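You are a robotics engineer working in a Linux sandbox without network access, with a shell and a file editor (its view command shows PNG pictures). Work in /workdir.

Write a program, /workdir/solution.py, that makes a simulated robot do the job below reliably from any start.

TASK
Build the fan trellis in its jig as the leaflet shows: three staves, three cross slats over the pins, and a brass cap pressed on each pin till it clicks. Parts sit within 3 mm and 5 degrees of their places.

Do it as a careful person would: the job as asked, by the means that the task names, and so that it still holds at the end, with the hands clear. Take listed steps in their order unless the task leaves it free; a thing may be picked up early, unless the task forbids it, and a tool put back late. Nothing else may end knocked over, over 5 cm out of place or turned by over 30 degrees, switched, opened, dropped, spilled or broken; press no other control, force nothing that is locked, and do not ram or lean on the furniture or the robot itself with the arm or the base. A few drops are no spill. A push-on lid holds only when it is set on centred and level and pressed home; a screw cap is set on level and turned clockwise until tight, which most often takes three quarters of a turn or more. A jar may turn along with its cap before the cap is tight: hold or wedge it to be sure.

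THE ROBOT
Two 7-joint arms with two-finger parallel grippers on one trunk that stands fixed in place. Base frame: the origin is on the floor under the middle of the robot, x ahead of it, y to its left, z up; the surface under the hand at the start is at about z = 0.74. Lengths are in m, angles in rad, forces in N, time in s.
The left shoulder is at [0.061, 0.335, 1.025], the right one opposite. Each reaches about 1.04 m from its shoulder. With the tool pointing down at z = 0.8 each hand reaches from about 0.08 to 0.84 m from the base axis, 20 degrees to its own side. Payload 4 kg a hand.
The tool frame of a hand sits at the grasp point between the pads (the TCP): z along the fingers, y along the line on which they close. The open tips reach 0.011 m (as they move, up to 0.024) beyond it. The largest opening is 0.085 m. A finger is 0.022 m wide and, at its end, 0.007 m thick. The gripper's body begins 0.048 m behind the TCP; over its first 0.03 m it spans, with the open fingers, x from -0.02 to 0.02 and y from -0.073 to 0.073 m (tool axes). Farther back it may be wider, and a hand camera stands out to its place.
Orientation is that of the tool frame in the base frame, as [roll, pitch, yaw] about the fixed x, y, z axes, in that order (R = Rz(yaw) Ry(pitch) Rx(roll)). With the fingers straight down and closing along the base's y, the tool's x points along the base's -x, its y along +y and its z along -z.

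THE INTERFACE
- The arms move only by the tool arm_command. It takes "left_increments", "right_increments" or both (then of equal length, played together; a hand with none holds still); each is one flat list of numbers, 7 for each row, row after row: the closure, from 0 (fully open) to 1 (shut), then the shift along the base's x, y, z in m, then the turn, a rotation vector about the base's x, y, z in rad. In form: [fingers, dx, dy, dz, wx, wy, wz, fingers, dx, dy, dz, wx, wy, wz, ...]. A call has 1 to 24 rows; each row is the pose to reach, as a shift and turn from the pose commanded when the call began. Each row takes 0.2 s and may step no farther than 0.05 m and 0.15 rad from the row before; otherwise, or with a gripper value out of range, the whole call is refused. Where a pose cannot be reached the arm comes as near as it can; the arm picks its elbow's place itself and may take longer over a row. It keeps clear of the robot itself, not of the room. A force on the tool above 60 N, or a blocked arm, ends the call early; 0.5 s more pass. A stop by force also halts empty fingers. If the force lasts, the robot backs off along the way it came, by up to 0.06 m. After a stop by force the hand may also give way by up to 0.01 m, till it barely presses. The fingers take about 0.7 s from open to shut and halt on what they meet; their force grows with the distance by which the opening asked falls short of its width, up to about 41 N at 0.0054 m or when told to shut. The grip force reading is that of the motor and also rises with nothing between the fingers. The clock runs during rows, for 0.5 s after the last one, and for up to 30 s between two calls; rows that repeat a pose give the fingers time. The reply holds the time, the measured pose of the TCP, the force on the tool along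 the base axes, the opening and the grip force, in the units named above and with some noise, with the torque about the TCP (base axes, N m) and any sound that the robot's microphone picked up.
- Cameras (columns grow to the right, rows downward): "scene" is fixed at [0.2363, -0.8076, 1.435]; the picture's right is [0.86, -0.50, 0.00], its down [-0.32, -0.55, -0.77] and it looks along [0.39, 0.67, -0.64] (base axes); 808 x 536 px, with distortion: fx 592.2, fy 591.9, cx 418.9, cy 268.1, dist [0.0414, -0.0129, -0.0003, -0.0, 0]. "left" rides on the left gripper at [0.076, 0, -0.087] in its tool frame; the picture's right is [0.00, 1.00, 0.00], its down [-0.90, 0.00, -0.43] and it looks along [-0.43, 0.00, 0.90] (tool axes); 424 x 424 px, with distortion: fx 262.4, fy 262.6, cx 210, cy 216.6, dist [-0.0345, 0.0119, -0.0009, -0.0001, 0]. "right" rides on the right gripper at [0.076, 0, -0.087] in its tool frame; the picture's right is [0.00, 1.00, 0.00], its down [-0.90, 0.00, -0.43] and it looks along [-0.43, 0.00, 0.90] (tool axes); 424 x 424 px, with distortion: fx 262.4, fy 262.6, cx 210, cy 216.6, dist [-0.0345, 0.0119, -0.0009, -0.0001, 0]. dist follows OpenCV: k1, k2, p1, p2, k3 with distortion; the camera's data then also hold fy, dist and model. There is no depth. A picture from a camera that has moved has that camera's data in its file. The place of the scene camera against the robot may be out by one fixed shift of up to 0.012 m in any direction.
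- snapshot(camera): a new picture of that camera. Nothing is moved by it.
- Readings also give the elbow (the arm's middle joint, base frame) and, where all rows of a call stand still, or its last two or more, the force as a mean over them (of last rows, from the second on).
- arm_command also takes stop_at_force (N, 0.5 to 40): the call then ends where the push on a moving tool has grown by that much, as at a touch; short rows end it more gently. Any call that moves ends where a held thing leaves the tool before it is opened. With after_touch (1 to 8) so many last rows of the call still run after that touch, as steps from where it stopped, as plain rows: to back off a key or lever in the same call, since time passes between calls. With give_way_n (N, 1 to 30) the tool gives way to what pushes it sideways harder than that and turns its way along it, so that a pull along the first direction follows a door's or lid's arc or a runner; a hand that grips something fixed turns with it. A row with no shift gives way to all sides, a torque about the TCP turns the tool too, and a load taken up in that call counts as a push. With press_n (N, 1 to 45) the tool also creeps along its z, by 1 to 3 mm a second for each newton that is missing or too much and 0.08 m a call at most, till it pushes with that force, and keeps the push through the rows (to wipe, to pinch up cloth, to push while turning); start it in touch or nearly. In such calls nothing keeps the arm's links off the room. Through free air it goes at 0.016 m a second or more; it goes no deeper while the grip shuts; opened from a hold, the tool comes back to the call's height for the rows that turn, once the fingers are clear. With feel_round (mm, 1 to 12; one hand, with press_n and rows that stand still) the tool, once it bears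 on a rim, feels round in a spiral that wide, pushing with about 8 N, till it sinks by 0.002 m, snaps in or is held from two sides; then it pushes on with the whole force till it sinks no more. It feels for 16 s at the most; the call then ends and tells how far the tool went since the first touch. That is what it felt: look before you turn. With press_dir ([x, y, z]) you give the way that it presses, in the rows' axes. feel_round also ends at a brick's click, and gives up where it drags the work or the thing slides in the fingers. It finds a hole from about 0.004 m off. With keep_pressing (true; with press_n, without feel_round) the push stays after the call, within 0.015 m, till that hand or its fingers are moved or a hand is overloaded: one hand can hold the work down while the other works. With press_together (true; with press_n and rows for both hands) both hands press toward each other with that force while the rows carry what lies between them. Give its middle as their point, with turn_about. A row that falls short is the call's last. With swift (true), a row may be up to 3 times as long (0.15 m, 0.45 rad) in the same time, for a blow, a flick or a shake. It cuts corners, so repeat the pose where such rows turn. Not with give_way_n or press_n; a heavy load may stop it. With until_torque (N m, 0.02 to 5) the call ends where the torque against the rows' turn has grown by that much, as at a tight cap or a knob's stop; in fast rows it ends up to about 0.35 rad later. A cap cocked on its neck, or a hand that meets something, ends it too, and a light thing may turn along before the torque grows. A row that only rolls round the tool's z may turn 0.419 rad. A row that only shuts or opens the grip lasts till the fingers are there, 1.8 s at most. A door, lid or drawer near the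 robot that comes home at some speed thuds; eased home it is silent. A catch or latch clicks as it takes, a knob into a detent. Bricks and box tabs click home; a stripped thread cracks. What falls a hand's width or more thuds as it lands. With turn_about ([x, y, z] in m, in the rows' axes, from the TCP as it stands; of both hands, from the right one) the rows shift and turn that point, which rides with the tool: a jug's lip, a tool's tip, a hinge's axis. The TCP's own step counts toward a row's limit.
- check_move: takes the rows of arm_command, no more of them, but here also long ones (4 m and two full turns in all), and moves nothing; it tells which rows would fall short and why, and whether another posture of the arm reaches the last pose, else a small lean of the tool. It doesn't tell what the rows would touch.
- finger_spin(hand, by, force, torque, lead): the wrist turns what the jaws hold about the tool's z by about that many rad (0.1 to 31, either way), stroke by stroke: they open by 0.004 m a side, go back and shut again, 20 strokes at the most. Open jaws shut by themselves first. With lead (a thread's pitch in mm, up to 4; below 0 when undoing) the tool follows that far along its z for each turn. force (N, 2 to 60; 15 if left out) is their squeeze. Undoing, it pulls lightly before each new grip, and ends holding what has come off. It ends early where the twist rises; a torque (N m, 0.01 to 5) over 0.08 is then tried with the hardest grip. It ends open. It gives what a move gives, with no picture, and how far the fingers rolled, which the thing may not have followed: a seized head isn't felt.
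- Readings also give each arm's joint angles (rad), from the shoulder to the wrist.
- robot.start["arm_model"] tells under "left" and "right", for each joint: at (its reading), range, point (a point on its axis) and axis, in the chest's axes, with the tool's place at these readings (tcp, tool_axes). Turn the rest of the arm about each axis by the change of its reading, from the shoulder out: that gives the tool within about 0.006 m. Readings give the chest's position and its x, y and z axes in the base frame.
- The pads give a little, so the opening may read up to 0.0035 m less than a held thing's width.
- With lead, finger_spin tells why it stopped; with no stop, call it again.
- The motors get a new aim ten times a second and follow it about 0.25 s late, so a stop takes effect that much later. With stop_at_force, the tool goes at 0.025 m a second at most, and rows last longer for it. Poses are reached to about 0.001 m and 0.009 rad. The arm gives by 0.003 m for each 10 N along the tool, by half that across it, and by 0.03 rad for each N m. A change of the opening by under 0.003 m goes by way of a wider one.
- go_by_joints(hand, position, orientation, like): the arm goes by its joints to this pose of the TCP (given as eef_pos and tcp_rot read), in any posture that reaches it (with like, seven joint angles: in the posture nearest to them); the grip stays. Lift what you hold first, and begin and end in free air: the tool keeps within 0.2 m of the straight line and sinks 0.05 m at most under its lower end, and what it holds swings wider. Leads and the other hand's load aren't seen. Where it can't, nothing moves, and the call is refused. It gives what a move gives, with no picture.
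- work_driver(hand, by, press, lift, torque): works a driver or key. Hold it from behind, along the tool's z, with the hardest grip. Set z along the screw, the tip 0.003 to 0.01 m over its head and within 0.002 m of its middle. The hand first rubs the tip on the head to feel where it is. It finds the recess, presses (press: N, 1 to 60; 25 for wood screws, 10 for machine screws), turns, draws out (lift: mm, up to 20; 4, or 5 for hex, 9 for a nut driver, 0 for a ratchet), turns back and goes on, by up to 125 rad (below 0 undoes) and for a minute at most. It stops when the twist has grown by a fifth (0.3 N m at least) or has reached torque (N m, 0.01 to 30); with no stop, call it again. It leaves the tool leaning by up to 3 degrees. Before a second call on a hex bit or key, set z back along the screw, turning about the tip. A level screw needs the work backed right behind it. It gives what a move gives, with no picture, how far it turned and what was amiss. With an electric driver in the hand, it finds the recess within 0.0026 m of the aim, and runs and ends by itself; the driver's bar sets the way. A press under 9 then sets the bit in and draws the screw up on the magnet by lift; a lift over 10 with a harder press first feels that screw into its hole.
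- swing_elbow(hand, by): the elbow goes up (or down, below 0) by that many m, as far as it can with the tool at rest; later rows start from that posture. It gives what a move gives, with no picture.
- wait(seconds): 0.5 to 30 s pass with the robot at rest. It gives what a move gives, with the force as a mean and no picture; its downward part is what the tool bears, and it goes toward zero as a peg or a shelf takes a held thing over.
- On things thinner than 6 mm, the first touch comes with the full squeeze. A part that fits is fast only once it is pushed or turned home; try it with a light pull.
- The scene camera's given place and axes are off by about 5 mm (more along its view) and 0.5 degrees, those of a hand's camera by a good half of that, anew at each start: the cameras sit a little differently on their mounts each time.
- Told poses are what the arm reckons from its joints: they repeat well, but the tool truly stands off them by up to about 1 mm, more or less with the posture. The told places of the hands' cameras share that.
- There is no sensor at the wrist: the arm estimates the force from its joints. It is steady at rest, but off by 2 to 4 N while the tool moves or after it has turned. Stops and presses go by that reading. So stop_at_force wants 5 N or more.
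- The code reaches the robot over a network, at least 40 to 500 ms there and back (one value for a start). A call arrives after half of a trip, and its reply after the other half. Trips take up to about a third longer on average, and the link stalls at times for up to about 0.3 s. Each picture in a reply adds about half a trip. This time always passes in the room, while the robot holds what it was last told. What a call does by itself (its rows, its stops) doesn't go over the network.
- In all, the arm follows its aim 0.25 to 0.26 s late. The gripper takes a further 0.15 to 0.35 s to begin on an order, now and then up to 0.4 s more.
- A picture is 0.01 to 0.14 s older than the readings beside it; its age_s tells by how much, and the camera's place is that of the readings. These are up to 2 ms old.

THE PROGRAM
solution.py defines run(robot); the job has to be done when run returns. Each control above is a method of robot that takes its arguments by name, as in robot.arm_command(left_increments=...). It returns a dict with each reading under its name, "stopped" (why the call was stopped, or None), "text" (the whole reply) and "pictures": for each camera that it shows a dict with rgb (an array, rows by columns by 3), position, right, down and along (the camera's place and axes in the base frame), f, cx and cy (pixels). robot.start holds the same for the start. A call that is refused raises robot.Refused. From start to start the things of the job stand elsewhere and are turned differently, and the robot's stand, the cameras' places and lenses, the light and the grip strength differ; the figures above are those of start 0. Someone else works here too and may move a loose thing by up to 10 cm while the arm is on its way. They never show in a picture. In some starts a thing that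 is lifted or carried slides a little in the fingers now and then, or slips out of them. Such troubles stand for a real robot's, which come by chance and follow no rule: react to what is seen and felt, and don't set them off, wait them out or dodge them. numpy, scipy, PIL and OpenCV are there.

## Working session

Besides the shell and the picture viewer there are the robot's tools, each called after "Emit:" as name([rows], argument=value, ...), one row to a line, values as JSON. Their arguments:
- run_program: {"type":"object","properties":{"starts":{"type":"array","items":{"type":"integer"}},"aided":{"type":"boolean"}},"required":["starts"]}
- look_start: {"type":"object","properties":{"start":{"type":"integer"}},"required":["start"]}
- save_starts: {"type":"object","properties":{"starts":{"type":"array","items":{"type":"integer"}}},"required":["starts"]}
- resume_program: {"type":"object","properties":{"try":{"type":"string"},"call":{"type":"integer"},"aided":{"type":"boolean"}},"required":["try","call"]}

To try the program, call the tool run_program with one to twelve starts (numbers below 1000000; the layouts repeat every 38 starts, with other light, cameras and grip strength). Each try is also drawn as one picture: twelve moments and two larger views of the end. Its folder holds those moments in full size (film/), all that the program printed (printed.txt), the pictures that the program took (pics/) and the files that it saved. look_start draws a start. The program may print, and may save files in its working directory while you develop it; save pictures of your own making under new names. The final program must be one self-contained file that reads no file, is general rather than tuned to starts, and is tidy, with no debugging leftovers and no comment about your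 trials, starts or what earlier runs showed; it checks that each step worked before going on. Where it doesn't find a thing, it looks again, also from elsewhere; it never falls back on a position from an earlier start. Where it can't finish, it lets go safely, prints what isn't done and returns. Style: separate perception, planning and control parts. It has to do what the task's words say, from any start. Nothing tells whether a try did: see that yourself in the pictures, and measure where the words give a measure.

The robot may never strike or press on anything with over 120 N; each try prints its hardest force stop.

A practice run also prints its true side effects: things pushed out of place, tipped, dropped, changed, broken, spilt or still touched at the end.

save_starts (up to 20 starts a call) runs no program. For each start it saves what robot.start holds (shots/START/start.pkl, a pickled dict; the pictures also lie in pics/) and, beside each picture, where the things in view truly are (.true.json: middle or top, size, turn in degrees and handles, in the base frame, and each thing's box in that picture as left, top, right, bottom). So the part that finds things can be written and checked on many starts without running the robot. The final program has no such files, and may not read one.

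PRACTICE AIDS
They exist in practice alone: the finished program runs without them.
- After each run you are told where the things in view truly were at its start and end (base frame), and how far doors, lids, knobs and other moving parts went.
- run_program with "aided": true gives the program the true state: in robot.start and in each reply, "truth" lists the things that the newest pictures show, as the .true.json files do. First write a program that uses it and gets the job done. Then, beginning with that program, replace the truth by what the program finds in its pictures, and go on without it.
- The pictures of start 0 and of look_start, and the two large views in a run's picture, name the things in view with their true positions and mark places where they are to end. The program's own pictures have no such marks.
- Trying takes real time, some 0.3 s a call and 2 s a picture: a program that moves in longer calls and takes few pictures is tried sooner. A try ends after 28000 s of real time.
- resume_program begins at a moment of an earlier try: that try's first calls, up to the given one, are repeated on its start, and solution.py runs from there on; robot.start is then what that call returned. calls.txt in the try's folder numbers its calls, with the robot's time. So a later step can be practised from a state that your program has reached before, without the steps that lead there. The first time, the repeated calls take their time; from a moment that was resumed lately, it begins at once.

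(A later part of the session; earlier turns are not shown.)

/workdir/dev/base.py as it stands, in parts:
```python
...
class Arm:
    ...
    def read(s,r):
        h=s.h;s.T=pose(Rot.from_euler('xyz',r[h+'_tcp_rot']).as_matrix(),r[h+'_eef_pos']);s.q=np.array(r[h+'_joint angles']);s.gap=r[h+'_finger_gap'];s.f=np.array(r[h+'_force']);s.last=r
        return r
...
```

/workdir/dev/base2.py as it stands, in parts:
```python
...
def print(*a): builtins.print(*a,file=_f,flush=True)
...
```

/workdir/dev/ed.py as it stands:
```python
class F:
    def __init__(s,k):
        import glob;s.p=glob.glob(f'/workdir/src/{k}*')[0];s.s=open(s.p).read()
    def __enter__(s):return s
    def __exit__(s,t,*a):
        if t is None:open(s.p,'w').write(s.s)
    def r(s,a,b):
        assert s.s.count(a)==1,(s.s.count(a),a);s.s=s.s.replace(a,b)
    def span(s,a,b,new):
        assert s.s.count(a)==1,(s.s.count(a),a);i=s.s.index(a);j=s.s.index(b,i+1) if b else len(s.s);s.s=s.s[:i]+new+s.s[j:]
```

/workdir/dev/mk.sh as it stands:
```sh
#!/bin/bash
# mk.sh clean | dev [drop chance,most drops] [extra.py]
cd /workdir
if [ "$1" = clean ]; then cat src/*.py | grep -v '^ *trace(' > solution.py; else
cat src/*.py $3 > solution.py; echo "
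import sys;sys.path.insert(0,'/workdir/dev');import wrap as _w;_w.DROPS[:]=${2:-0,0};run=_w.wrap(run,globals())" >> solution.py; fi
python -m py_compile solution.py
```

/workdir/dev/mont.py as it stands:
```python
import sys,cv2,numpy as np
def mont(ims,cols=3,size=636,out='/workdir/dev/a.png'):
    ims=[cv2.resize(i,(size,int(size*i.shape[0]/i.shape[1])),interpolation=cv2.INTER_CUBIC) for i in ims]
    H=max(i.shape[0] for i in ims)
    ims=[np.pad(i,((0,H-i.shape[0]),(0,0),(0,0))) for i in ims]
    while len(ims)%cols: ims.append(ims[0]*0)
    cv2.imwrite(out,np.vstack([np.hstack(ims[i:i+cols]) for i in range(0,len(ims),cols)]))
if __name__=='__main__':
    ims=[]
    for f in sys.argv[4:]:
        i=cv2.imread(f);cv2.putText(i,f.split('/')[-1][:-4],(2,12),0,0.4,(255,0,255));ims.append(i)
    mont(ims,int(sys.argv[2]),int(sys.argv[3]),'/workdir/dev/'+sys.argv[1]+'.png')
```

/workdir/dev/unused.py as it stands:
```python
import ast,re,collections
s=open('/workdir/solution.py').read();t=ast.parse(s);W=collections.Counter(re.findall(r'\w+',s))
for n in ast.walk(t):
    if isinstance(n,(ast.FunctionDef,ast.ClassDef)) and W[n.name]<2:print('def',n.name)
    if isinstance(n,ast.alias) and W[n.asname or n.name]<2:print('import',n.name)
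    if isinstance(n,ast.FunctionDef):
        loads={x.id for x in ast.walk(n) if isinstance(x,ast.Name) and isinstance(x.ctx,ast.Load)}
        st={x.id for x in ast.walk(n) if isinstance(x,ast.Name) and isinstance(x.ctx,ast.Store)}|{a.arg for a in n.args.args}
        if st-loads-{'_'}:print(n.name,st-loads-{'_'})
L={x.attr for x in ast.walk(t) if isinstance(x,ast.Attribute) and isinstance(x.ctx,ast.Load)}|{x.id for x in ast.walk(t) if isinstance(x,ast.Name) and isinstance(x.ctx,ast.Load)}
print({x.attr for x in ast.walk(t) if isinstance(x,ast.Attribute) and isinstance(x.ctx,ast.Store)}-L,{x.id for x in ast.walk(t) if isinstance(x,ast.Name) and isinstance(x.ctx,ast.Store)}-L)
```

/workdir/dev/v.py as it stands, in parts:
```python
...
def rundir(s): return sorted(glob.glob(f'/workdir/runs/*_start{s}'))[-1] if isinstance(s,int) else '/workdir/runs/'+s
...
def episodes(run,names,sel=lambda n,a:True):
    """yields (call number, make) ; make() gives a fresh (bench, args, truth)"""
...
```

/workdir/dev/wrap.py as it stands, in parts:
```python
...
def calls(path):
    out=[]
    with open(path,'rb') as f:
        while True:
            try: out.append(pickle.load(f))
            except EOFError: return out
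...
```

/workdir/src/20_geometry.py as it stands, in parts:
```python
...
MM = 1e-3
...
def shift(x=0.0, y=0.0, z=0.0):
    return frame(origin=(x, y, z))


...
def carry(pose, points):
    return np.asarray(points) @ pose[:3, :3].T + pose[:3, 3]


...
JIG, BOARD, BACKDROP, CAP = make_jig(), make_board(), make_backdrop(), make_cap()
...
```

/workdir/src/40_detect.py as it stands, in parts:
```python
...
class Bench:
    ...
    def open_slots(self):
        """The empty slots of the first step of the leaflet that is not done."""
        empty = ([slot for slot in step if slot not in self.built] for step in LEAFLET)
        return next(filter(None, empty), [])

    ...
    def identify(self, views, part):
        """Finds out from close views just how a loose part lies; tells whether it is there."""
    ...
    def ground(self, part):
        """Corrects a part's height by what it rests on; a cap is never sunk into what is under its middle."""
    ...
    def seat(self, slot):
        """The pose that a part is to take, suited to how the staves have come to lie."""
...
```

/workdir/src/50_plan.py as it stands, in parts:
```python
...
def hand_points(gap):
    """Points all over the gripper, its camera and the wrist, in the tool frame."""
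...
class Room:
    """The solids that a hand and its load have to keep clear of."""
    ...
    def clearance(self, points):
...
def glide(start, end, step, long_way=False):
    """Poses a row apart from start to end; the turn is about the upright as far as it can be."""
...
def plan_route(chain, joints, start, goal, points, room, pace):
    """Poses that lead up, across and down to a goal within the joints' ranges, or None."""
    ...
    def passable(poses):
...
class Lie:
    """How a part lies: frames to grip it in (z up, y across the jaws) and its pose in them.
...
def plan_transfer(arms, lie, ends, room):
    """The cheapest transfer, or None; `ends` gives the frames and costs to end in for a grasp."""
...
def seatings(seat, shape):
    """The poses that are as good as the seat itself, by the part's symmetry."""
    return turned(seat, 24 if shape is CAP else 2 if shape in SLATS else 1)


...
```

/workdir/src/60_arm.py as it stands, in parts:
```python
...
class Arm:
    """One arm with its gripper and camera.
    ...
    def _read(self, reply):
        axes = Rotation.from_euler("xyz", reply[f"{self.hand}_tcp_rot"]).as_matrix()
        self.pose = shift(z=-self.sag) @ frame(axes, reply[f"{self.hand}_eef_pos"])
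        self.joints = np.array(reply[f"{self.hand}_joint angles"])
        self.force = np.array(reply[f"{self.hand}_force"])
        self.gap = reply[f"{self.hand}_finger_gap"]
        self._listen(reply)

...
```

```bash
cd /workdir; dev/lg 025_start156 398 640 150 | grep -E 'plan|BUILT|SAY|DRAG'; cat dev/v.py; cat > dev/t40.py <<'E'
exec(open('/workdir/dev/v.py').read())
C=calls(rundir('025_start156')+'/calls.pkl')
print(C[0][0], type(C[0][2]))
print([ (t['name'],t['centre']) for t in C[291][2]['truth'] if 'cap' in t['name']])
E
python dev/t40.py
```

```text
[405 751s] plan 4.48 left 2.69 26 0.028 [12.6 -0.0 19.6]
[432 797s] BUILT right cap of the short slat
[440 817s] plan 2.25 right 1.93 34 0.028 [12.8 0.0 19.0]
[457 857s] plan 1.93 right 1.28 34 0.028 [12.2 0.0 18.1]
[473 897s] plan 0.43 right 0 0 0.028 [-0.0 -0.0 19.1]
[495 932s] BUILT right cap of the medium slat
[502 947s] plan 0.82 right 0.20 9.00 0.028 [-3.1 -0.0 19.6]
[525 983s] BUILT right cap of the long slat
[638 1167s] SAY The trellis is built, and all six caps have clicked home.
import os;os.environ['OPENBLAS_NUM_THREADS']='1'
import sys,glob,pickle,time;sys.path.insert(0,'/workdir/dev')
from mont import mont
for _f in sorted(glob.glob('/workdir/src/*.py')): exec(compile(open(_f).read(),_f,'exec'))
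np.set_printoptions(precision=2,suppress=True,linewidth=200,legacy="1.25")
def load(r): return pickle.load(open(f'/workdir/runs/{r}/out.pkl','rb'))
def mk(p,cam):
    v=View(p,cam,p['gap']);v.rgb=p['rgb'];v.p=p;return v
def draw(v,bodies,others=(),k=3,mask=True,crop=None):
    im=cv2.resize(np.ascontiguousarray(v.rgb[...,::-1]),None,fx=k,fy=k,interpolation=cv2.INTER_CUBIC)
    if mask:
        cs,_=cv2.findContours(cv2.resize((~v.open_area()).astype(np.uint8),None,fx=k,fy=k),cv2.RETR_LIST,cv2.CHAIN_APPROX_NONE);cv2.drawContours(im,cs,-1,(255,128,0),1)
    if bodies:
        o=Outline(v,list(bodies),others)
        for u in (v.project(o.points())+.5)*k-.5: cv2.circle(im,tuple(int(round(x)) for x in u),1,(255,0,255),-1)
    if crop is not None:
        u=(v.project(np.array(crop[0]))+.5)*k;im=cv2.getRectSubPix(im,(crop[1]*k,)*2,tuple(float(x) for x in np.clip(u,0,423*k)))
    return im
def tune(P,score,steps=(1.0,0.5,0.3),keys=None):
    for st in steps:
        for k in keys or list(P):
            x0=P[k];f=lambda x:score({**P,k:x})
            xs=[x0-st,x0,x0+st];ys=[f(x) for x in xs]
            for _ in range(4):
                if ys[0]>ys[1] and ys[0]>ys[2]: xs=[xs[0]-st]+xs[:2];ys=[f(xs[0])]+ys[:2]
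                elif ys[2]>ys[1]: xs=xs[1:]+[xs[2]+st];ys=ys[1:]+[f(xs[2])]
            d=ys[0]-2*ys[1]+ys[2]
            P[k]=round(float(xs[1]+(np.clip(0.5*(ys[0]-ys[2])/d,-1,1)*st if d<0 else 0)),2)
        print(st,score(P),P,flush=True)
from wrap import calls
def rundir(s): return sorted(glob.glob(f'/workdir/runs/*_start{s}'))[-1] if isinstance(s,int) else '/workdir/runs/'+s
def allviews(s,cams=None):
    C=calls(rundir(s)+'/calls.pkl');cams=cams or {h:Camera(h) for h in ('left','right')};V=[]
    for n,(name,kw,r) in enumerate(C):
        if name=='snapshot':
            h=kw['camera'];p=r['pictures'][h];p['gap']=last[h+'_finger_gap'];v=mk(p,cams[h]);v.n=n;v.truth=r.get('truth');V.append(v)
        elif isinstance(r,dict): last=r
    return V,C[0][2].get('truth')
def cmp(b,T):
    k=b.shape.name.split()[0];c=[t for t in T if k in t['name']]
    if not c: return f' {k}?'
    t=min(c,key=lambda t:norm(b.place[:2]-t['centre'][:2]));e=norm(b.place[:2]-t['centre'][:2])*1e3
    a=(heading_of(b.pose)/DEG-t['yaw']+180)%360-180
    if k in('short','medium','long','board'):a=a%180-90
    if k=='cap':return f' c{e:.0f}' if e<8 else f' c!{b.place}'
    return f' {k[:2]}{e:.0f}'+(f'/{a:.0f}!' if abs(a)>2 else '')
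S6=[40, 42, 45, 46, 55, 58, 59, 60, 64, 68, 72, 74]
def setup(s):
    _,cams,b,j=[d for d in pickle.load(open('/workdir/dev/cal6.pkl','rb')) if d[0]==s][0]
    A,T=allviews(f'006_start{s}')
    for v in A:v.camera.local=cams[v.camera.hand]
    L=[v for v in A if v.camera.hand=='left'];R=[v for v in A if v.camera.hand=='right']
    return L,R,T,Body(BOARD,b),Body(JIG,j)
def trace(*a):pass
from wrap import fmt
SH={s.name:s for s in (CAP,JIG,BOARD,*STAVES,*SLATS)}
def runs(pat):return [os.path.basename(os.path.dirname(p)) for q in pat.split() for p in sorted(glob.glob(f'/workdir/runs/{q}/eps.pkl'))]
def episodes(run,names,sel=lambda n,a:True):
    """yields (call number, make) ; make() gives a fresh (bench, args, truth)"""
    C=calls(rundir(run)+'/calls.pkl')
    for name,n,st,args in calls(rundir(run)+'/eps.pkl'):
        if name not in names.split() or not sel(n,args):continue
        def make(st=st,args=args):
            B=Bench();cams={};T=[]
            if st['board'] is not None:B.board=Body(BOARD,st['board'])
            if st['jig'] is not None:B.jig=Body(JIG,st['jig'])
            B.built={Slot(SH[s[1]],s[2],s[3]):Body(SH[s[1]],l,B.jig) for s,l in st['built']};B.loose=[Body(SH[s],p) for s,p in st['loose']]
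            def up(x):
                if isinstance(x,list):return [up(y) for y in x]
                if not isinstance(x,tuple):return x
                if x[0]=='slot':return Slot(SH[x[1]],x[2],x[3])
                if x[0]=='body':return B.loose[x[4]] if x[4] is not None else Body(SH[x[1]],x[2],hand=x[3])
                c=cams.setdefault(x[2],Camera(x[2]));c.local,c.references=x[3],x[4];r=C[x[1]][2]
                v=View(r['pictures'][x[2]],c,x[6]);v.told=v.local=x[5];v.n=x[1];v.rgb=r['pictures'][x[2]]['rgb'];v.truth=r.get('truth') or []
                T[:]=v.truth+[t for t in T if t not in v.truth];return v
            return B,up(args),T
        yield n,make
start <class 'dict'>
[('brass dome cap', [0.46, -0.324, 0.747]), ('brass dome cap', [0.656, 0.065, 0.79]), ('brass dome cap', [0.582, 0.093, 0.789]), ('brass dome cap', [0.522, -0.408, 0.747]), ('brass dome cap', [0.737, -0.369, 0.756]), ('brass dome cap', [0.257, -0.117, 0.747])]
```

```bash
cd /workdir; cat > dev/t40.py <<'E'
exec(open('/workdir/dev/v.py').read())
C=calls(rundir('025_start156')+'/calls.pkl')
class R: start=C[0][2]
arms=[Arm(R,h) for h in ('left','right')]
for n,make in episodes('025_start156','identify',lambda n,a:285<n<295):
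    B,args,T=make();B.identify(*args);part=args[1];B.ground(part)
    slot=[s for s in B.open_slots() if 'right cap of the short' in str(s)][0]
    lie,room=Lie(part),Room(B,part);seats=seatings(B.seat(slot),CAP)
    t=plan_transfer(arms,lie,lambda g:(seats,0),room);print(n,t.cost,t.arm.hand)
    goal=shift(z=.037)@t.start@t.grasp.tool;room=Room(B)
    for o in (.028,.05):print(o,room.clearance(carry(goal,hand_points(o))),carry(goal,hand_points(o))[:,0].min())
    a=t.arm;a._read(C[296][2]);a.aim=a.pose
    print(plan_route(a.chain,a.joints,a.aim,goal,hand_points(.05),room,.045) is None,plan_route(a.chain,a.joints,a.aim,goal,hand_points(.028),room,.045) is None)
    print([round(room.clearance(carry(p,hand_points(.05))),4) for p in glide(a.aim,shift(z=.05)@goal,.045)])
E
python dev/t40.py
```

```text
291 0.42581692338567523 left
0.028 0.00832506536056124 0.19832506536056124
0.05 -0.0012012140810675753 0.18879878591893243
True False
[0.012, 0.012, 0.012, 0.012, 0.012, 0.012, 0.012, 0.012, 0.012, -0.0012]
```

```bash
cd /workdir; python - <<'E'
exec(open('/workdir/dev/ed.py').read())
with F('50') as f:
    f.r('''        if all(room.clearance(carry(pose, points)) > 0 for pose in cruise) and passable(poses):
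''','''        clearances = [room.clearance(carry(pose, points)) for pose in [first] + cruise]
        # Opened wide, a hand may stand a little out of bounds at either end of its way.
        if min(clearances) >= np.clip(min(clearances[0], clearances[-1]), -10 * MM, 0) and passable(poses):
''')
E
python dev/t40.py; cat src/40_detect.py | sed -n 1,620p
```

```text
291 0.42581692338567523 left
0.028 0.00832506536056124 0.19832506536056124
0.05 -0.0012012140810675753 0.18879878591893243
False False
[0.012, 0.012, 0.012, 0.012, 0.012, 0.012, 0.012, 0.012, 0.012, -0.0012]
CAMERA_SLACK = slack((3, 3, 5), 0.3)


def calibrate(views, jig=None):
    """Finds a camera's true seat from the finger pads in its pictures, and from the jig if given."""
    camera = views[0].camera
    pads = Body(make_gripper(views[0].gap), np.eye(4), hand=camera.hand)
    if jig is None:
        loose = {camera: (CAMERA_MOUNT, CAMERA_SLACK * (1, 1, 1, 0.1, 0.1, 1))}
        return fit(views, [pads], loose, reaches=(24, 14, 8, 4, 2))
    loose = {camera: (CAMERA_MOUNT, CAMERA_SLACK), jig: (jig.local, slack(5, 2))}
    return fit(views, [pads, jig], loose, reaches=(5, 3, 2, 2))


class TopView:
    """Several views laid out on the work surface: rows run along x, columns along y."""

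    CORNER = np.array([0.16, -0.76])
    CELL = 2 * MM
    SIZE = (430, 760)

    def __init__(self, views):
        grid = np.dstack([*(np.indices(self.SIZE) * self.CELL + self.CORNER[:, None, None]),
                          np.full(self.SIZE, JIG_Z - 3 * MM)]).astype(np.float32)
        sums, weights = np.zeros((*self.SIZE, 4), np.float32), np.full(self.SIZE, 1e-9, np.float32)
        for camera in dict.fromkeys(view.camera for view in views):
            layers = []
            for view in (v for v in views if v.camera is camera):
                pixels = view.project(grid)
                steep = (view.eye[2, 3] - JIG_Z) / norm(grid - view.eye[:3, 3])
                layers.append((view.sample(pixels), view.shows(pixels) * steep ** 16))
            if camera.references is None:
                camera.references = self._references(np.vstack([c[weight > 0][::7] for c, weight in layers]))
            for colours, weight in layers:
                sums += self._classes(colours, *camera.references) * weight[..., None]
                weights += weight
        self.known = (weights > 1e-8).astype(np.float32)
        self.green, self.white, self.dark, self.redwood = cv2.split(sums / weights[..., None])

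    @staticmethod
    def _references(colours):
        """The colours of the table and of the green board in one camera."""
        low, high = np.percentile(colours[:, RED], (3, 75))
        level = (colours[:, RED] - low) / (high - low)
        return np.median(colours[level > 0.75], 0), np.median(colours[level < 0.25], 0)

    @staticmethod
    def _classes(colours, table, board):
        span = max(table[RED] - board[RED], 0.15)
        redness = (colours[..., RED] - board[RED]) / span
        blue = colours[..., LIGHT] - colours[..., GOLD]
        pale = np.clip((0.65 * min(board[GOLD], table[GOLD]) - colours[..., GOLD]) / 0.05 + 0.5, 0, 1)
        white = pale * np.clip((blue - table[LIGHT] + table[GOLD] + 0.15) / 0.2, 0, 1)
        green = np.clip((0.45 - redness) / 0.2, 0, 1) * (1 - white)
        small, large = (cv2.getStructuringElement(cv2.MORPH_ELLIPSE, (size, size)) for size in (17, 25))
        dark = np.clip(cv2.morphologyEx(colours[..., LIGHT], cv2.MORPH_BLACKHAT, small) - 0.3, 0, 1) * (redness < 0.9)
        ridge = cv2.morphologyEx(redness, cv2.MORPH_TOPHAT, large)
        redwood = np.clip(np.minimum(redness - 1.1, ridge - 0.15) / 0.35, 0, 1)
        lit = np.clip(colours[..., LIGHT] - table[LIGHT] + 1.6, 0.2, 1)
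        return np.dstack([green, white, dark, redwood * lit])

    def best(self, layers, angles, coarse=1):
        """For each cell the best score of some templates over all angles, and the angle that has it.

        A layer is a map and its template: convex polygons, each with its total weight.
        """
        cell = self.CELL * coarse
        radius = int(max(norm(p[:, :2]).max() for _, template in layers for p, _ in template) / cell) + 2
        maps = [cv2.blur(image.astype(np.float32), (2 * coarse - 1,) * 2)[::coarse, ::coarse] for image, _ in layers]
        top, top_angle = np.full(maps[0].shape, -np.inf), np.zeros(maps[0].shape)
        for angle in angles:
            score = 0
            for image, (_, template) in zip(maps, layers):
                kernel = np.zeros((2 * radius + 1,) * 2, np.float32)
                for polygon, weight in template:
                    corners = (carry(turn(z=angle), polygon)[:, 1::-1] / cell + radius) * 16
                    hull = cv2.convexHull(corners.astype(np.int32))
                    patch = cv2.fillConvexPoly(np.zeros_like(kernel), hull, 1, shift=4)
                    kernel += patch * (weight / patch.sum())
                score = score + cv2.filter2D(image, -1, kernel, borderType=cv2.BORDER_CONSTANT)
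            top_angle[score > top] = angle
            top = np.maximum(top, score)
        return top, top_angle

    def peaks(self, layers, angles, coarse=1, apart=(0.1, 0.1)):
        """Yields the score and the pose at z = 0 of the best matches, the best first."""
        top, top_angle = self.best(layers, angles, coarse)
        places = np.dstack(np.indices(top.shape)) * self.CELL * coarse + self.CORNER
        while top.max() > 0:
            index = np.unravel_index(top.argmax(), top.shape)
            pose = shift(*places[index]) @ turn(z=top_angle[index])
            yield top[index], pose
            top[np.all(np.abs((places - places[index]) @ pose[:2, :2]) < apart, -1)] = 0


def showing(views, body, most=3):
    """The views that show most of a body, from nearest."""
    points = carry(body.pose, body.shape.samples[::7])
    worth = [view.shows(view.project(points)).mean() / norm(view.eye[:3, 3] - body.place) for view in views]
    return [views[i] for i in np.argsort(worth)[::-1][:most] if worth[i] > 0]


def refine(views, body, give, others=(), reaches=(7, 4, 2, 2)):
    return fit(views, [body], {body: (body.local, give)}, others, reaches)


def shove(views, body, shifts, others):
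    """Moves a body, with what rides on it, by the one of some shifts that the views bear out best.

    Gives the contrast of its outline there.
    """
    bodies = [body] + [other for other in others if other.parent is body]
    contrast = -norm(shifts)
    for outline in outlines_in(views, bodies, others):
        contrast += outline.contrast(shifts @ outline.view.local[:3, :3].T if body.hand else shifts)
    body.local = shift(*shifts[contrast.argmax()]) @ body.local
    return contrast.max()


def find_board(top, views):
    template = [(rectangle(160, 420, 0), 1.0)]
    for _, pose in itertools.islice(top.peaks([(top.green, template)], np.arange(-12, 13, 2) * DEG, 2), 1):
        board = Body(BOARD, pose @ shift(z=BOARD_Z))
        if refine(views, board, slack((10, 10, 0.1), (0.01, 0.01, 2)), reaches=(12, 6, 3)).share() > 0.25:
            return board
    return None


def find_jig(top, views, built=(), others=()):
    """The jig's pose, or None; `built` is what already lies in it."""
    plate = [(rectangle(170, 115, 0), 2.0), (rectangle(186, 131, 0), -1.4)]
    blocks = [(solid.points, 1 / 18) for solid in JIG.solids[1:]]
    layers = [(top.white - 0.3 * top.known, plate), (top.dark, blocks)]
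    found = []
    for _, pose in itertools.islice(top.peaks(layers, np.arange(0, 360, 3) * DEG, 2), 3):
        for way in (0, np.pi):
            jig = Body(JIG, pose @ shift(z=JIG_Z) @ turn(z=way))
            parts = [Body(part.shape, part.local, jig) for part in built] + list(others)
            match = refine(showing(views, jig, 4), jig, slack((10, 10, 1), (1, 1, 4)), parts, (12, 7, 4, 2, 2))
            found.append((min(match.share(match.material == DARK), match.share()), jig.local))
        share, pose = max(found, key=lambda f: f[0])
        if share > 0.45:
            return pose
    return None


def resting_z(points, below):
    """The height of the highest surface under each point, among the table and some bodies."""
    heights = np.full(len(points), TABLE_Z)
    sky = np.r_[points[:, :2].mean(0), 100.0]
    rays = unit(np.c_[points[:, :2], heights] - sky)
    for body in below:
        back = inverse(body.pose)
        for solid in body.shape.solids:
            heights = np.maximum(heights, sky[2] + rays[:, 2] * solid.entry(carry(back, sky), rays @ back[:3, :3].T))
    return heights


def laid(shape, place, heading, below, roll=0.0):
    """A long part as it would come to rest over a place, slanting if need be."""
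    along = np.linspace(-1, 1, 61) * shape.half_length
    under = resting_z(place + np.outer(along, rot(z=heading)[:, 0]), below)
    slopes, bottom = steps(0.3, 0.005), carry(turn(x=roll), shape.corners)[:, 2].min()
    heights = (under - np.outer(slopes, along)).max(1) + np.abs(slopes) * MM - bottom
    axes = rot(z=heading) @ rot(y=-slopes[heights.argmin()]) @ rot(x=roll)
    return Body(shape, frame(axes, (*place[:2], heights.min())))


def brassiness(views, body):
    """The evidence that a body's brass pieces look more golden than what is round them."""
    centres = [carry(body.pose, solid.middle) for solid in body.shape.solids if solid.material == BRASS]
    total = 0.0
    for view, centre in itertools.product(views, centres):
        pixels = view.project(np.vstack([centre, centre + lathe([(14, 0)], sides=12)]))
        gold = view.sample(pixels[None])[0, :, GOLD]
        total += view.shows(pixels[0]) * 25 * (np.clip((gold[0] - np.median(gold[1:])) / 0.25, 0, 1) - 0.4)
    return total


def telling(match, views):
    """How well a part is borne out, above all by what tells its kind and its way round."""
    body = match.bodies[0]
    ends = np.abs(match.local[:, 0]) > 125 * MM
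    upper = match.local[:, 2] > 6.5 * MM
    marks = ends | upper & (np.abs(match.local[:, 1]) < 6.5 * MM) | (body.shape not in STAVES)
    return match.evidence(marks) + 0.15 * match.evidence() + (brassiness(views, body) if body.shape is PINNED else 0)


def best_guess(views, guesses, shifts, give, others, reaches, finalists, worth=None):
    """The match and the body that the views bear out best, of several guesses at one thing."""
    ranked = sorted(guesses, key=lambda body: -shove(views, body, shifts, others))
    fitted = [(refine(views, body, give, others, reaches), body) for body in ranked[:finalists]]
    return max(fitted, key=lambda pair: worth(pair[0]) if worth else telling(pair[0], views))


def sideways(body, across, heights):
    """Shifts square to a long part, from mm across it and mm upward."""
    return box((0,), across, heights) @ rot(z=heading_of(body.pose)).T


def propped(body, below):
    """Whether a part lies on or against something, so that it need not lie on one of its faces."""
    points = carry(body.pose, body.shape.samples[::3])[:, None] + sideways(body, (-5, 0, 5), (0,))
    return np.ptp(resting_z(np.vstack(points), below)) > 1 * MM


def best_roll(views, match, body, others):
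    """The match and the body, rolled off its face if the views bear that out clearly better."""
    guesses = [Body(body.shape, body.pose @ turn(x=side * roll * DEG)) for roll in (12, 24, 36) for side in (-1, 1)]
    shifts = sideways(body, steps(2, 0.5), steps(4, 1))
    rolled = best_guess(views, guesses, shifts, slack(2, 1), others, (3, 2, 2), 3, Match.evidence)
    trace("roll?", match.share(), rolled[0].share(), rolled[1]) if rolled[0].share() > match.share() else 0
    return rolled if rolled[0].share() > match.share() + 0.03 else (match, body)


def lies_along(views, bar, rolls, others):
    """Guesses at a long part where a bar is seen: at rest on what is known, or as high as the bar."""
    shape, heading, floor = bar.shape, heading_of(bar.pose), [body for body in others if body.shape is BOARD]
    for roll in np.radians(rolls):
        resting = laid(shape, bar.place, heading, others, roll)
        shove(views, resting, sideways(bar, steps(9, 0.75), (0,)), others)
        free = Body(shape, bar.pose @ turn(x=roll))
        lowest = max(-4, (laid(shape, bar.place, heading, floor, roll).place[2] - bar.place[2]) / MM)
        shove(views, free, sideways(bar, steps(5, 1), lowest + np.arange(9)), others)
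        yield from (resting, free)


def identify_stave(views, stave, kinds, others, reach):
    """The match and the stave that best explain a bar seen within `reach` mm along this one."""
    bar = Body(stave.shape, levelled(stave.pose))
    shove(views, bar, sideways(bar, steps(10, 1), steps(6, 2) + 3), others)
    match = refine(views, bar, slack((1, 4, 3), (0.04, 2, 2)), others, (10, 7, 4, 2))
    if match.share() < 0.25:
        return match, bar
    rolls = np.arange(180, -180, -45 if propped(bar, others) else -90)
    possible = {NOTCHED: rolls, PINNED: rolls[np.abs(rolls) <= 90]}
    guesses = [guess for shape in kinds for pose in (bar.pose, bar.pose @ turn(z=np.pi))
               for guess in lies_along(views, Body(shape, pose), possible[shape], others)]
    shifts = np.outer(steps(reach, 1) * MM, bar.pose[:3, 0])
    return best_guess(views, guesses, shifts, slack((4, 2, 1), (0.4, 1, 1)), others, (4, 3, 2, 2), 10)


def identify_slat(views, slat, others):
    guesses = [Body(slat.shape, levelled(slat.pose) @ turn(x=roll * DEG)) for roll in (0, 45, -45, 90)]
    shifts = box(steps(6, 1.5), steps(6, 1.5), steps(8, 4))
    return best_guess(views, guesses, shifts, slack((4, 4, 3), (1, 3, 3)), others, (6, 3, 2, 2), 3)


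def identify_cap(views, place, others):
    """The match and the cap, upright, lying or upside down, that best explain what is at a place."""
    ball = Body(CAP, shift(*place))
    shove(views, ball, box(steps(12, 1), steps(12, 1), steps(10, 2)), others)
    found = []
    for tilt, count in ((0, 1), (90, 16), (150, 8), (180, 1)):
        guesses = [Body(CAP, ball.pose @ turn(z=2 * np.pi * k / count) @ turn(y=tilt * DEG)) for k in range(count)]
        found.append(best_guess(views, guesses, box(*[steps(3, 1)] * 3), slack(3, (4, 4, 0.01)), others, (3, 2, 2), 3))
    return max(found, key=lambda pair: pair[0].evidence() + 12 * (pair is found[0]))


def overlap(body, other):
    """Whether two parts claim much the same room, so that they cannot both be there."""
    axis = np.outer(np.linspace(-0.9, 0.9, 19), (body.shape.half_length, 0, 0))
    inside = other.shape.solids[0].distance(carry(inverse(other.pose) @ body.pose, axis)) < 1 * MM
    return other.shape not in (JIG, BOARD) and inside.mean() > 0.2


def behind_board(place, known):
    return any(body.shape is BOARD and carry(inverse(body.pose), place)[0] > 0.155 for body in known)


def plainest(found, known, most):
    """The best borne out of some (evidence, body) pairs, each thing once."""
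    chosen = []
    for _, body in sorted(found, key=lambda pair: -pair[0]):
        if not any(overlap(body, other) for other in known + chosen):
            chosen.append(body)
    return chosen[:most]


def lined_up(pose, stave):
    """Whether the x axis of a pose at z = 0 runs right under a stave."""
    stretch = box((-40, 40), (0,), (0,)) + stave.place[2] * UP
    return np.abs(carry(inverse(stave.pose) @ pose, stretch)[:, 1:]).max() < 8 * MM


< truncated lines 291-342 >
...(view.project(ring)[None])[0, :, LIGHT]
        return np.sort(light[1:])[1] - light[0] > 0.2 and np.ptp(np.sort(light[1:])[2:]) < 0.45

    groups = []
    for view in views:
        dark = spots(view, -view.colours[..., LIGHT], 7 * MM, 0.12, lambda places: np.full(len(places), JIG_Z))
        holes = [(strength, place, view.eye[:3, 3]) for strength, place in dark
                 if ringed(view, place) and not behind_board(place, known)]
        groups.append(distinct(holes, 3 * MM)[:12])
    groups.append(distinct(itertools.chain(*groups), 8 * MM)[:30])
    return [(np.array([a[1], b[1]]), np.array([a[2], b[2]]))
            for holes in groups for a, b in itertools.combinations(holes, 2)]


def slat_evidence(match):
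    """How well a slat is borne out by its holes or else by its whole outline; 0 if it is not."""
    slat, along = match.bodies[0], match.local[:, 0]
    ends = [along * side > slat.shape.half_length - 13 * MM for side in (-1, 1)]
    holes = [(along * side > 0) & (match.material == HOLLOW) for side in (-1, 1)]
    worst_hole, worst_end = min(map(match.share, holes)), min(map(match.evidence, ends))
    trace("slat?", match.share(), match.seen(), *map(match.share, holes), *map(match.evidence, ends), slat)
    by_holes = min(match.share() - 0.15, worst_hole) > 0.33 and worst_end > -8
    by_outline = match.share() > 0.65 and worst_end > 6
    return max(0.3 * match.evidence() + sum(map(match.evidence, ends + holes)), 1) * (by_holes or by_outline)


def find_slat(views, shape, pairs, known):
    """A list of the one slat, or of none, that has two holes the right way apart."""
    spacing = 2 * pin_place(1, SLATS.index(shape))[1]

    def guess(holes, eyes):
        for _ in range(3):
            slat = laid(shape, holes.mean(0), np.arctan2(*(holes[1] - holes[0])[1::-1]), known)
            heights = carry(slat.pose, [(side * spacing / 2, 0, 4 * MM) for side in (-1, 1)])[:, 2:]
            holes = eyes + (holes - eyes) * (heights - eyes[:, 2:]) / (holes - eyes)[:, 2:]
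        sight = unit(slat.place - eyes.mean(0))
        shifts = np.outer(steps(20, 2) * MM, sight)[:, None] + box(steps(2, 1), steps(2, 1), (0,))
        return shove(showing(views, slat), slat, np.vstack(shifts), known), slat

    guesses = [guess(holes, eyes) for holes, eyes in pairs if abs(norm(holes[1] - holes[0]) / spacing - 1) < 0.13]
    matches = [refine(showing(views, slat), slat, slack((4, 4, 3), (1, 3, 3)), known, (5, 3, 2, 2))
               for slat in plainest(guesses, known, 5)]
    found = [(slat_evidence(match), match.bodies[0]) for match in matches]
    return plainest([pair for pair in found if pair[0] > 0], known, 1)


def find_tipped_slat(top, views, shape, known):
    """The same for a slat that hides its holes, from pale bars on the board or the jig."""
    pine = np.clip(top.known - top.green - top.white - top.dark, 0, 1)
    for body in known:
        for solid in (solid for solid in body.shape.solids if solid.material in (PINE, REDWOOD)):
            cells = (carry(body.pose, solid.points)[:, :2] - top.CORNER) / top.CELL
            cv2.fillConvexPoly(pine, cv2.convexHull(cells[:, ::-1].round().astype(np.int32)), 0.2)
    half = shape.half_length / MM
    bar = [(rectangle(half, 4, 0), 1.0)]
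    bar += [(rectangle(half, 2, 0) + (0, side * 17 * MM, 0), -0.5) for side in (-1, 1)]
    bar += [(rectangle(6, 5, 0) + (side * (half + 10) * MM, 0, 0), -0.1) for side in (-1, 1)]
    peaks = top.peaks([(pine, bar)], np.arange(0, 180, 3) * DEG, apart=(0.1, 0.012))
    found = []
    for _, pose in itertools.islice((peak for peak in peaks if not behind_board(peak[1][:3, 3], known)), 3):
        guess = laid(shape, pose[:3, 3], heading_of(pose), known)
        match, slat = identify_slat(showing(views, guess), guess, known)
        found.append((slat_evidence(match), slat))
    return plainest([pair for pair in found if pair[0] > 0], known, 1)


def find_caps(views, known):
    """Brass spots that are no pins and no known caps, as upright caps, the plainest first."""
    glints = [spot for view in views for spot in spots(
        view, view.colours[..., GOLD] - 0.7 * np.maximum(view.colours[..., RED], 0), 15 * MM, 0.13,
        lambda p: resting_z(p, known) + 7.5 * MM)]

    def distance(place, materials):
        return min((solid.distance(carry(inverse(body.pose), place)) for body in known
                    for solid in body.shape.solids if solid.material in materials), default=1)

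    found = []
    for _, place in distinct(glints, 9 * MM)[:50]:
        cap = Body(CAP, shift(*place))
        near, shifts = showing(views, cap), box(steps(8, 1), steps(8, 1), (0,))
        shifts[:, 2] = resting_z(place + shifts, known) + 7.5 * MM - place[2]
        shove(near, cap, shifts, known)
        share = refine(near, cap, slack((4, 4, 2), 0.1), known, (2, 2)).share()
        doubt = 0.2 * (distance(cap.place, (PINE, REDWOOD)) < 12 * MM) + 0.25 * behind_board(cap.place, known)
        if share - doubt > 0.28 and distance(cap.place - 6 * MM * UP, (BRASS,)) > 5 * MM:
            found.append((share - doubt, cap))
    return plainest(found, known, 12)


class Bench:
    """What is known to lie on the table: board, jig, the parts built in by slot, the loose parts."""

    def __init__(self):
        self.board = self.jig = None
        self.built, self.loose = {}, []

    def bodies(self, but=None):
        return [body for body in (self.board, self.jig, *self.built.values(), *self.loose) if body and body is not but]

    def find_fixtures(self, top, views, load=None):
        """Finds the board and the jig; tells whether both are known now."""
        self.board = self.board or find_board(top, views)
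        pose = find_jig(top, views, self.built.values(), [load] if load else [])
        if pose is not None:
            self.jig = self.jig or Body(JIG, pose)
            self.jig.local = pose
        return self.board is not None and pose is not None

    def empty_slots(self):
        return [slot for slot in SLOTS if slot not in self.built]

    def open_slots(self):
        """The empty slots of the first step of the leaflet that is not done."""
        empty = ([slot for slot in step if slot not in self.built] for step in LEAFLET)
        return next(filter(None, empty), [])

    def wanted(self, shapes):
        """Those of some shapes that are not all built in yet."""
        return [shape for shape in shapes if any(slot.shape is shape for slot in self.empty_slots())]

    def unseen_slats(self):
        return [shape for shape in SLATS if all(body.shape is not shape for body in self.bodies())]

    def find_parts(self, top, views):
        """Checks what is built in, and finds all loose parts anew."""
        self.loose = []
        refine(views, self.board, slack((10, 10, 0.01), (0.001, 0.001, 1)), self.bodies())
        self.review(views)
        for slot in self.open_slots():
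            part = Body(slot.shape, self.seat(slot))
            match = refine(showing(views, part), part, slack((1, 1, 4), (0.3, 3, 0.5)), self.bodies(), (4, 2, 2))
            if match.share() > 0.55:
                self.loose.append(part)
        pairs = find_hole_pairs(views, self.bodies())
        for shape in self.unseen_slats():
            self.loose += find_slat(views, shape, pairs, self.bodies())
        missing = 3 - sum(body.shape in STAVES for body in self.bodies())
        self.loose += find_staves(top, views, self.bodies(), missing) if missing else []
        for shape in self.unseen_slats():
            self.loose += find_tipped_slat(top, views, shape, self.bodies())
        self.loose += find_caps(views, self.bodies())

    def review(self, views):
        """Strikes off, from the top down, the built-in parts that the views do not bear out."""
        for slot in reversed(SLOTS):
            part = self.built.get(slot)
            if part is None or any(other.pins_down(slot) for other in self.built):
                continue
            copy = Body(part.shape, part.pose)
            match = refine(showing(views, part), copy, slack(1, 0.2), self.bodies(part), (3, 2))
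            trace("review", match.share(), str(slot)) if match.share() < 0.6 else 0
            if match.evidence(par=0.38) < 0:
                del self.built[slot]

    def identify(self, views, part):
        """Finds out from close views just how a loose part lies; tells whether it is there."""
        others = self.bodies(part)
        if part.shape is CAP:
            match, found = identify_cap(views, part.place, others)
            if any(overlap(found, other) for other in others if other.shape is not CAP):
                return False
        else:
            match, found = (identify_slat(views, part, others) if part.shape in SLATS
                            else identify_stave(views, part, self.wanted(STAVES), others, 20))
            if propped(found, others):
                match, found = best_roll(views, match, found, others)
        return self._accept(part, found, match)

    def confirm(self, views, part, least=0.45):
        """Whether the newest view shows a part where it was thought to be; its pose gains by the views."""
        found = Body(part.shape, part.pose)
        match = refine(views, found, slack(3, (0.3, 1.5, 1.5)), self.bodies(part), (4, 2, 2))
        return self._accept(part, found, match, least)

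    @staticmethod
    def _accept(part, found, match, least=0.42):
        trace("accept", found.shape.name, match.share(), match.share(match.newest), match.seen(match.newest), found)
        if match.share() < least or match.evidence(match.newest, par=least - 0.07) < -3:
            return False
        part.shape, part.local = found.shape, found.pose
        return True

    def ground(self, part):
        """Corrects a part's height by what it rests on; a cap is never sunk into what is under its middle."""
        points, below = carry(part.pose, part.shape.samples), self.bodies(part)
        hover = (points[:, 2] - resting_z(points, below)).min()
        if not -2.5 * MM < hover < 3.5 * MM:
            sunk = points[:, 2].min() - resting_z(part.place[None], below)[0]
            hover = sunk if part.shape is CAP and -6 * MM < sunk < 0 else 0
        part.local = shift(z=-hover) @ part.local

    def track(self, views, load=None):
        """Fits the jig and what lies in it to close views; tells whether the newest bears that out."""
        jig, before = self.jig, self.jig.local
        others = self.bodies() + ([load] if load else [])
        parts = [part for part in self.built.values() if part.shape is not CAP]
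        loose = {part: (part.local, slack((0.7, 0.4, 0.005), (0.002, 0.002, 0.15))) for part in parts}
        shove(views[-1:], jig, box(steps(9, 1), steps(9, 1), (0,)), others)
        match = fit(views, [jig] + parts, {jig: (jig.local, slack((3, 3, 1.5), 1)), **loose}, others)
        trace("track", match.share(), match.share(match.newest), match.share(match.newest & match.of(jig)), match.seen(match.newest & match.of(jig)), jig)
        if match.share(match.newest) > 0.55 and match.share(match.newest & match.of(jig)) > 0.36:
            return True
        jig.local = before
        for part, (local, _) in loose.items():
            part.local = local
        return False

    def track_load(self, views, load, gripped):
        """Fits how a part sits in the fingers; tells whether the views bear that out.

        It sits much as it was `gripped`, unless it has slid down the fingers and tipped between them.
        """
        others, grip = self.bodies(), Body(None, np.eye(4), hand=load.hand)
        held = Body(load.shape, gripped, grip, load.hand)
        pitches, along, down = ((0,), 2, 6) if load.shape is CAP else (steps(27, 1.5), 8, 10)
        guesses = [Body(load.shape, turn(y=pitch * DEG) @ gripped, hand=load.hand) for pitch in pitches]
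        shifts = box(steps(along, 0.5), (0,), steps(down, 0.5) + 2 * down / 3)
        likeliest = max(guesses, key=lambda guess: shove(views[-1:], guess, shifts, others))
        grip.local = likeliest.local @ inverse(gripped)
        wider = 1 if load.shape is CAP else np.clip(norm(likeliest.place - gripped[:3, 3]) / (2 * MM), 1, 3)
        firm = slack((2, 0.3, 0.6), 0.3)
        slid = slack((1.5 if load.shape in STAVES else 0.6, 0.3, 2), (0.3, 3, 0.3)) * (wider, 1, wider, 1, wider, 1)
        for give in (firm, slid) if load.shape is CAP else (slid,):
            match = fit(views, [held], {grip: (np.eye(4), give)}, others, (5, 3, 2, 2))
            if grip.local[0, 3] < 1.5 * MM:
                break
        load.local = held.pose
        trace("load", match.share(), match.seen(), offset(np.eye(4), grip.local) / slack(1, 1), Body(load.shape, views[-1].told @ load.local))
        return match.share(match.newest) > 0.35

    def find_pin(self, views, slot, load):
        """The seat of a cap by close views of its pin, or None if they show no bare pin."""
        others = self.bodies(self.built[Slot(PINNED, slot.side)]) + [load]
        cap, pin = Body(CAP, self.seat(slot)), Body(PIN, self.seat(slot) @ shift(z=-21.5 * MM))
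        capped = refine(views, cap, slack((1, 1, 2), 2), others, (4, 2, 2)).share()
        bare = refine(views, pin, slack((1.5, 1.5, 0.5), 0.01), others, (3, 2, 2)).share()
        trace("pin", bare, capped, offset(self.seat(slot), pin.pose @ shift(z=21.5 * MM))[:3] / MM)
        return pin.pose @ shift(z=21.5 * MM) if bare > max(capped, 0.28) else None

    def seat(self, slot):
        """The pose that a part is to take, suited to how the staves have come to lie."""
        def pin(side):
            return carry(self.built[Slot(PINNED, side)].local, (PIN_XS[slot.row] * MM, 0, 20 * MM))[:2]

        local = slot.local
        if slot.shape is CAP:
            local[:2, 3] = pin(slot.side)
        elif slot.shape in SLATS:
            x, y = (pin(1) + pin(-1)) / 2
            notch = local[0, 3] + self.built[Slot(NOTCHED)].local[0, 3] - stave_slot(0)[0, 3]
            local[:2, 3] = np.clip(notch, x - 1.2 * MM, x + 1.2 * MM), y
        return self.jig.pose @ local

    def sits_in(self, part, slot):
        miss = inverse(self.seat(slot)) @ part.pose
        trace("sits", miss[:3, 3] / MM, rotvec(miss[:3, :3]) / DEG) if norm(miss[:3, 3]) < 0.03 else 0
        if slot.shape is CAP:
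            return norm(miss[:2, 3]) < 3 * MM and abs(miss[2, 3]) < 7 * MM and miss[2, 2] > 0.9
        ends = np.outer((-1, 1), (part.shape.half_length, 0, 0))
        either_way = np.sign(miss[0, 0]) if slot.shape in SLATS else 1
        upright = abs(miss[2, 2]) if slot.shape in SLATS else miss[2, 2]
        return upright > np.cos(6 * DEG) and np.abs(carry(miss, ends * either_way) - ends).max() < 2.7 * MM

    def build_in(self, part, slot):
        self.loose.remove(part)
        local = slot.local
        local[:2, 3] = carry(inverse(self.jig.pose), self.seat(slot)[:3, 3] if slot.shape is CAP else part.place)[:2]
        self.built[slot] = Body(part.shape, local, self.jig)
```

```bash
cd /workdir; dev/mk.sh clean; python dev/unused.py; awk 'length>120' solution.py; grep -n 'trace\|open(\|pickle' solution.py; wc -l solution.py; cp solution.py dev/clean_026.py
```

```text
def __str__
parking {'self'}
set() {'GREY', '_'}
2345 solution.py
```

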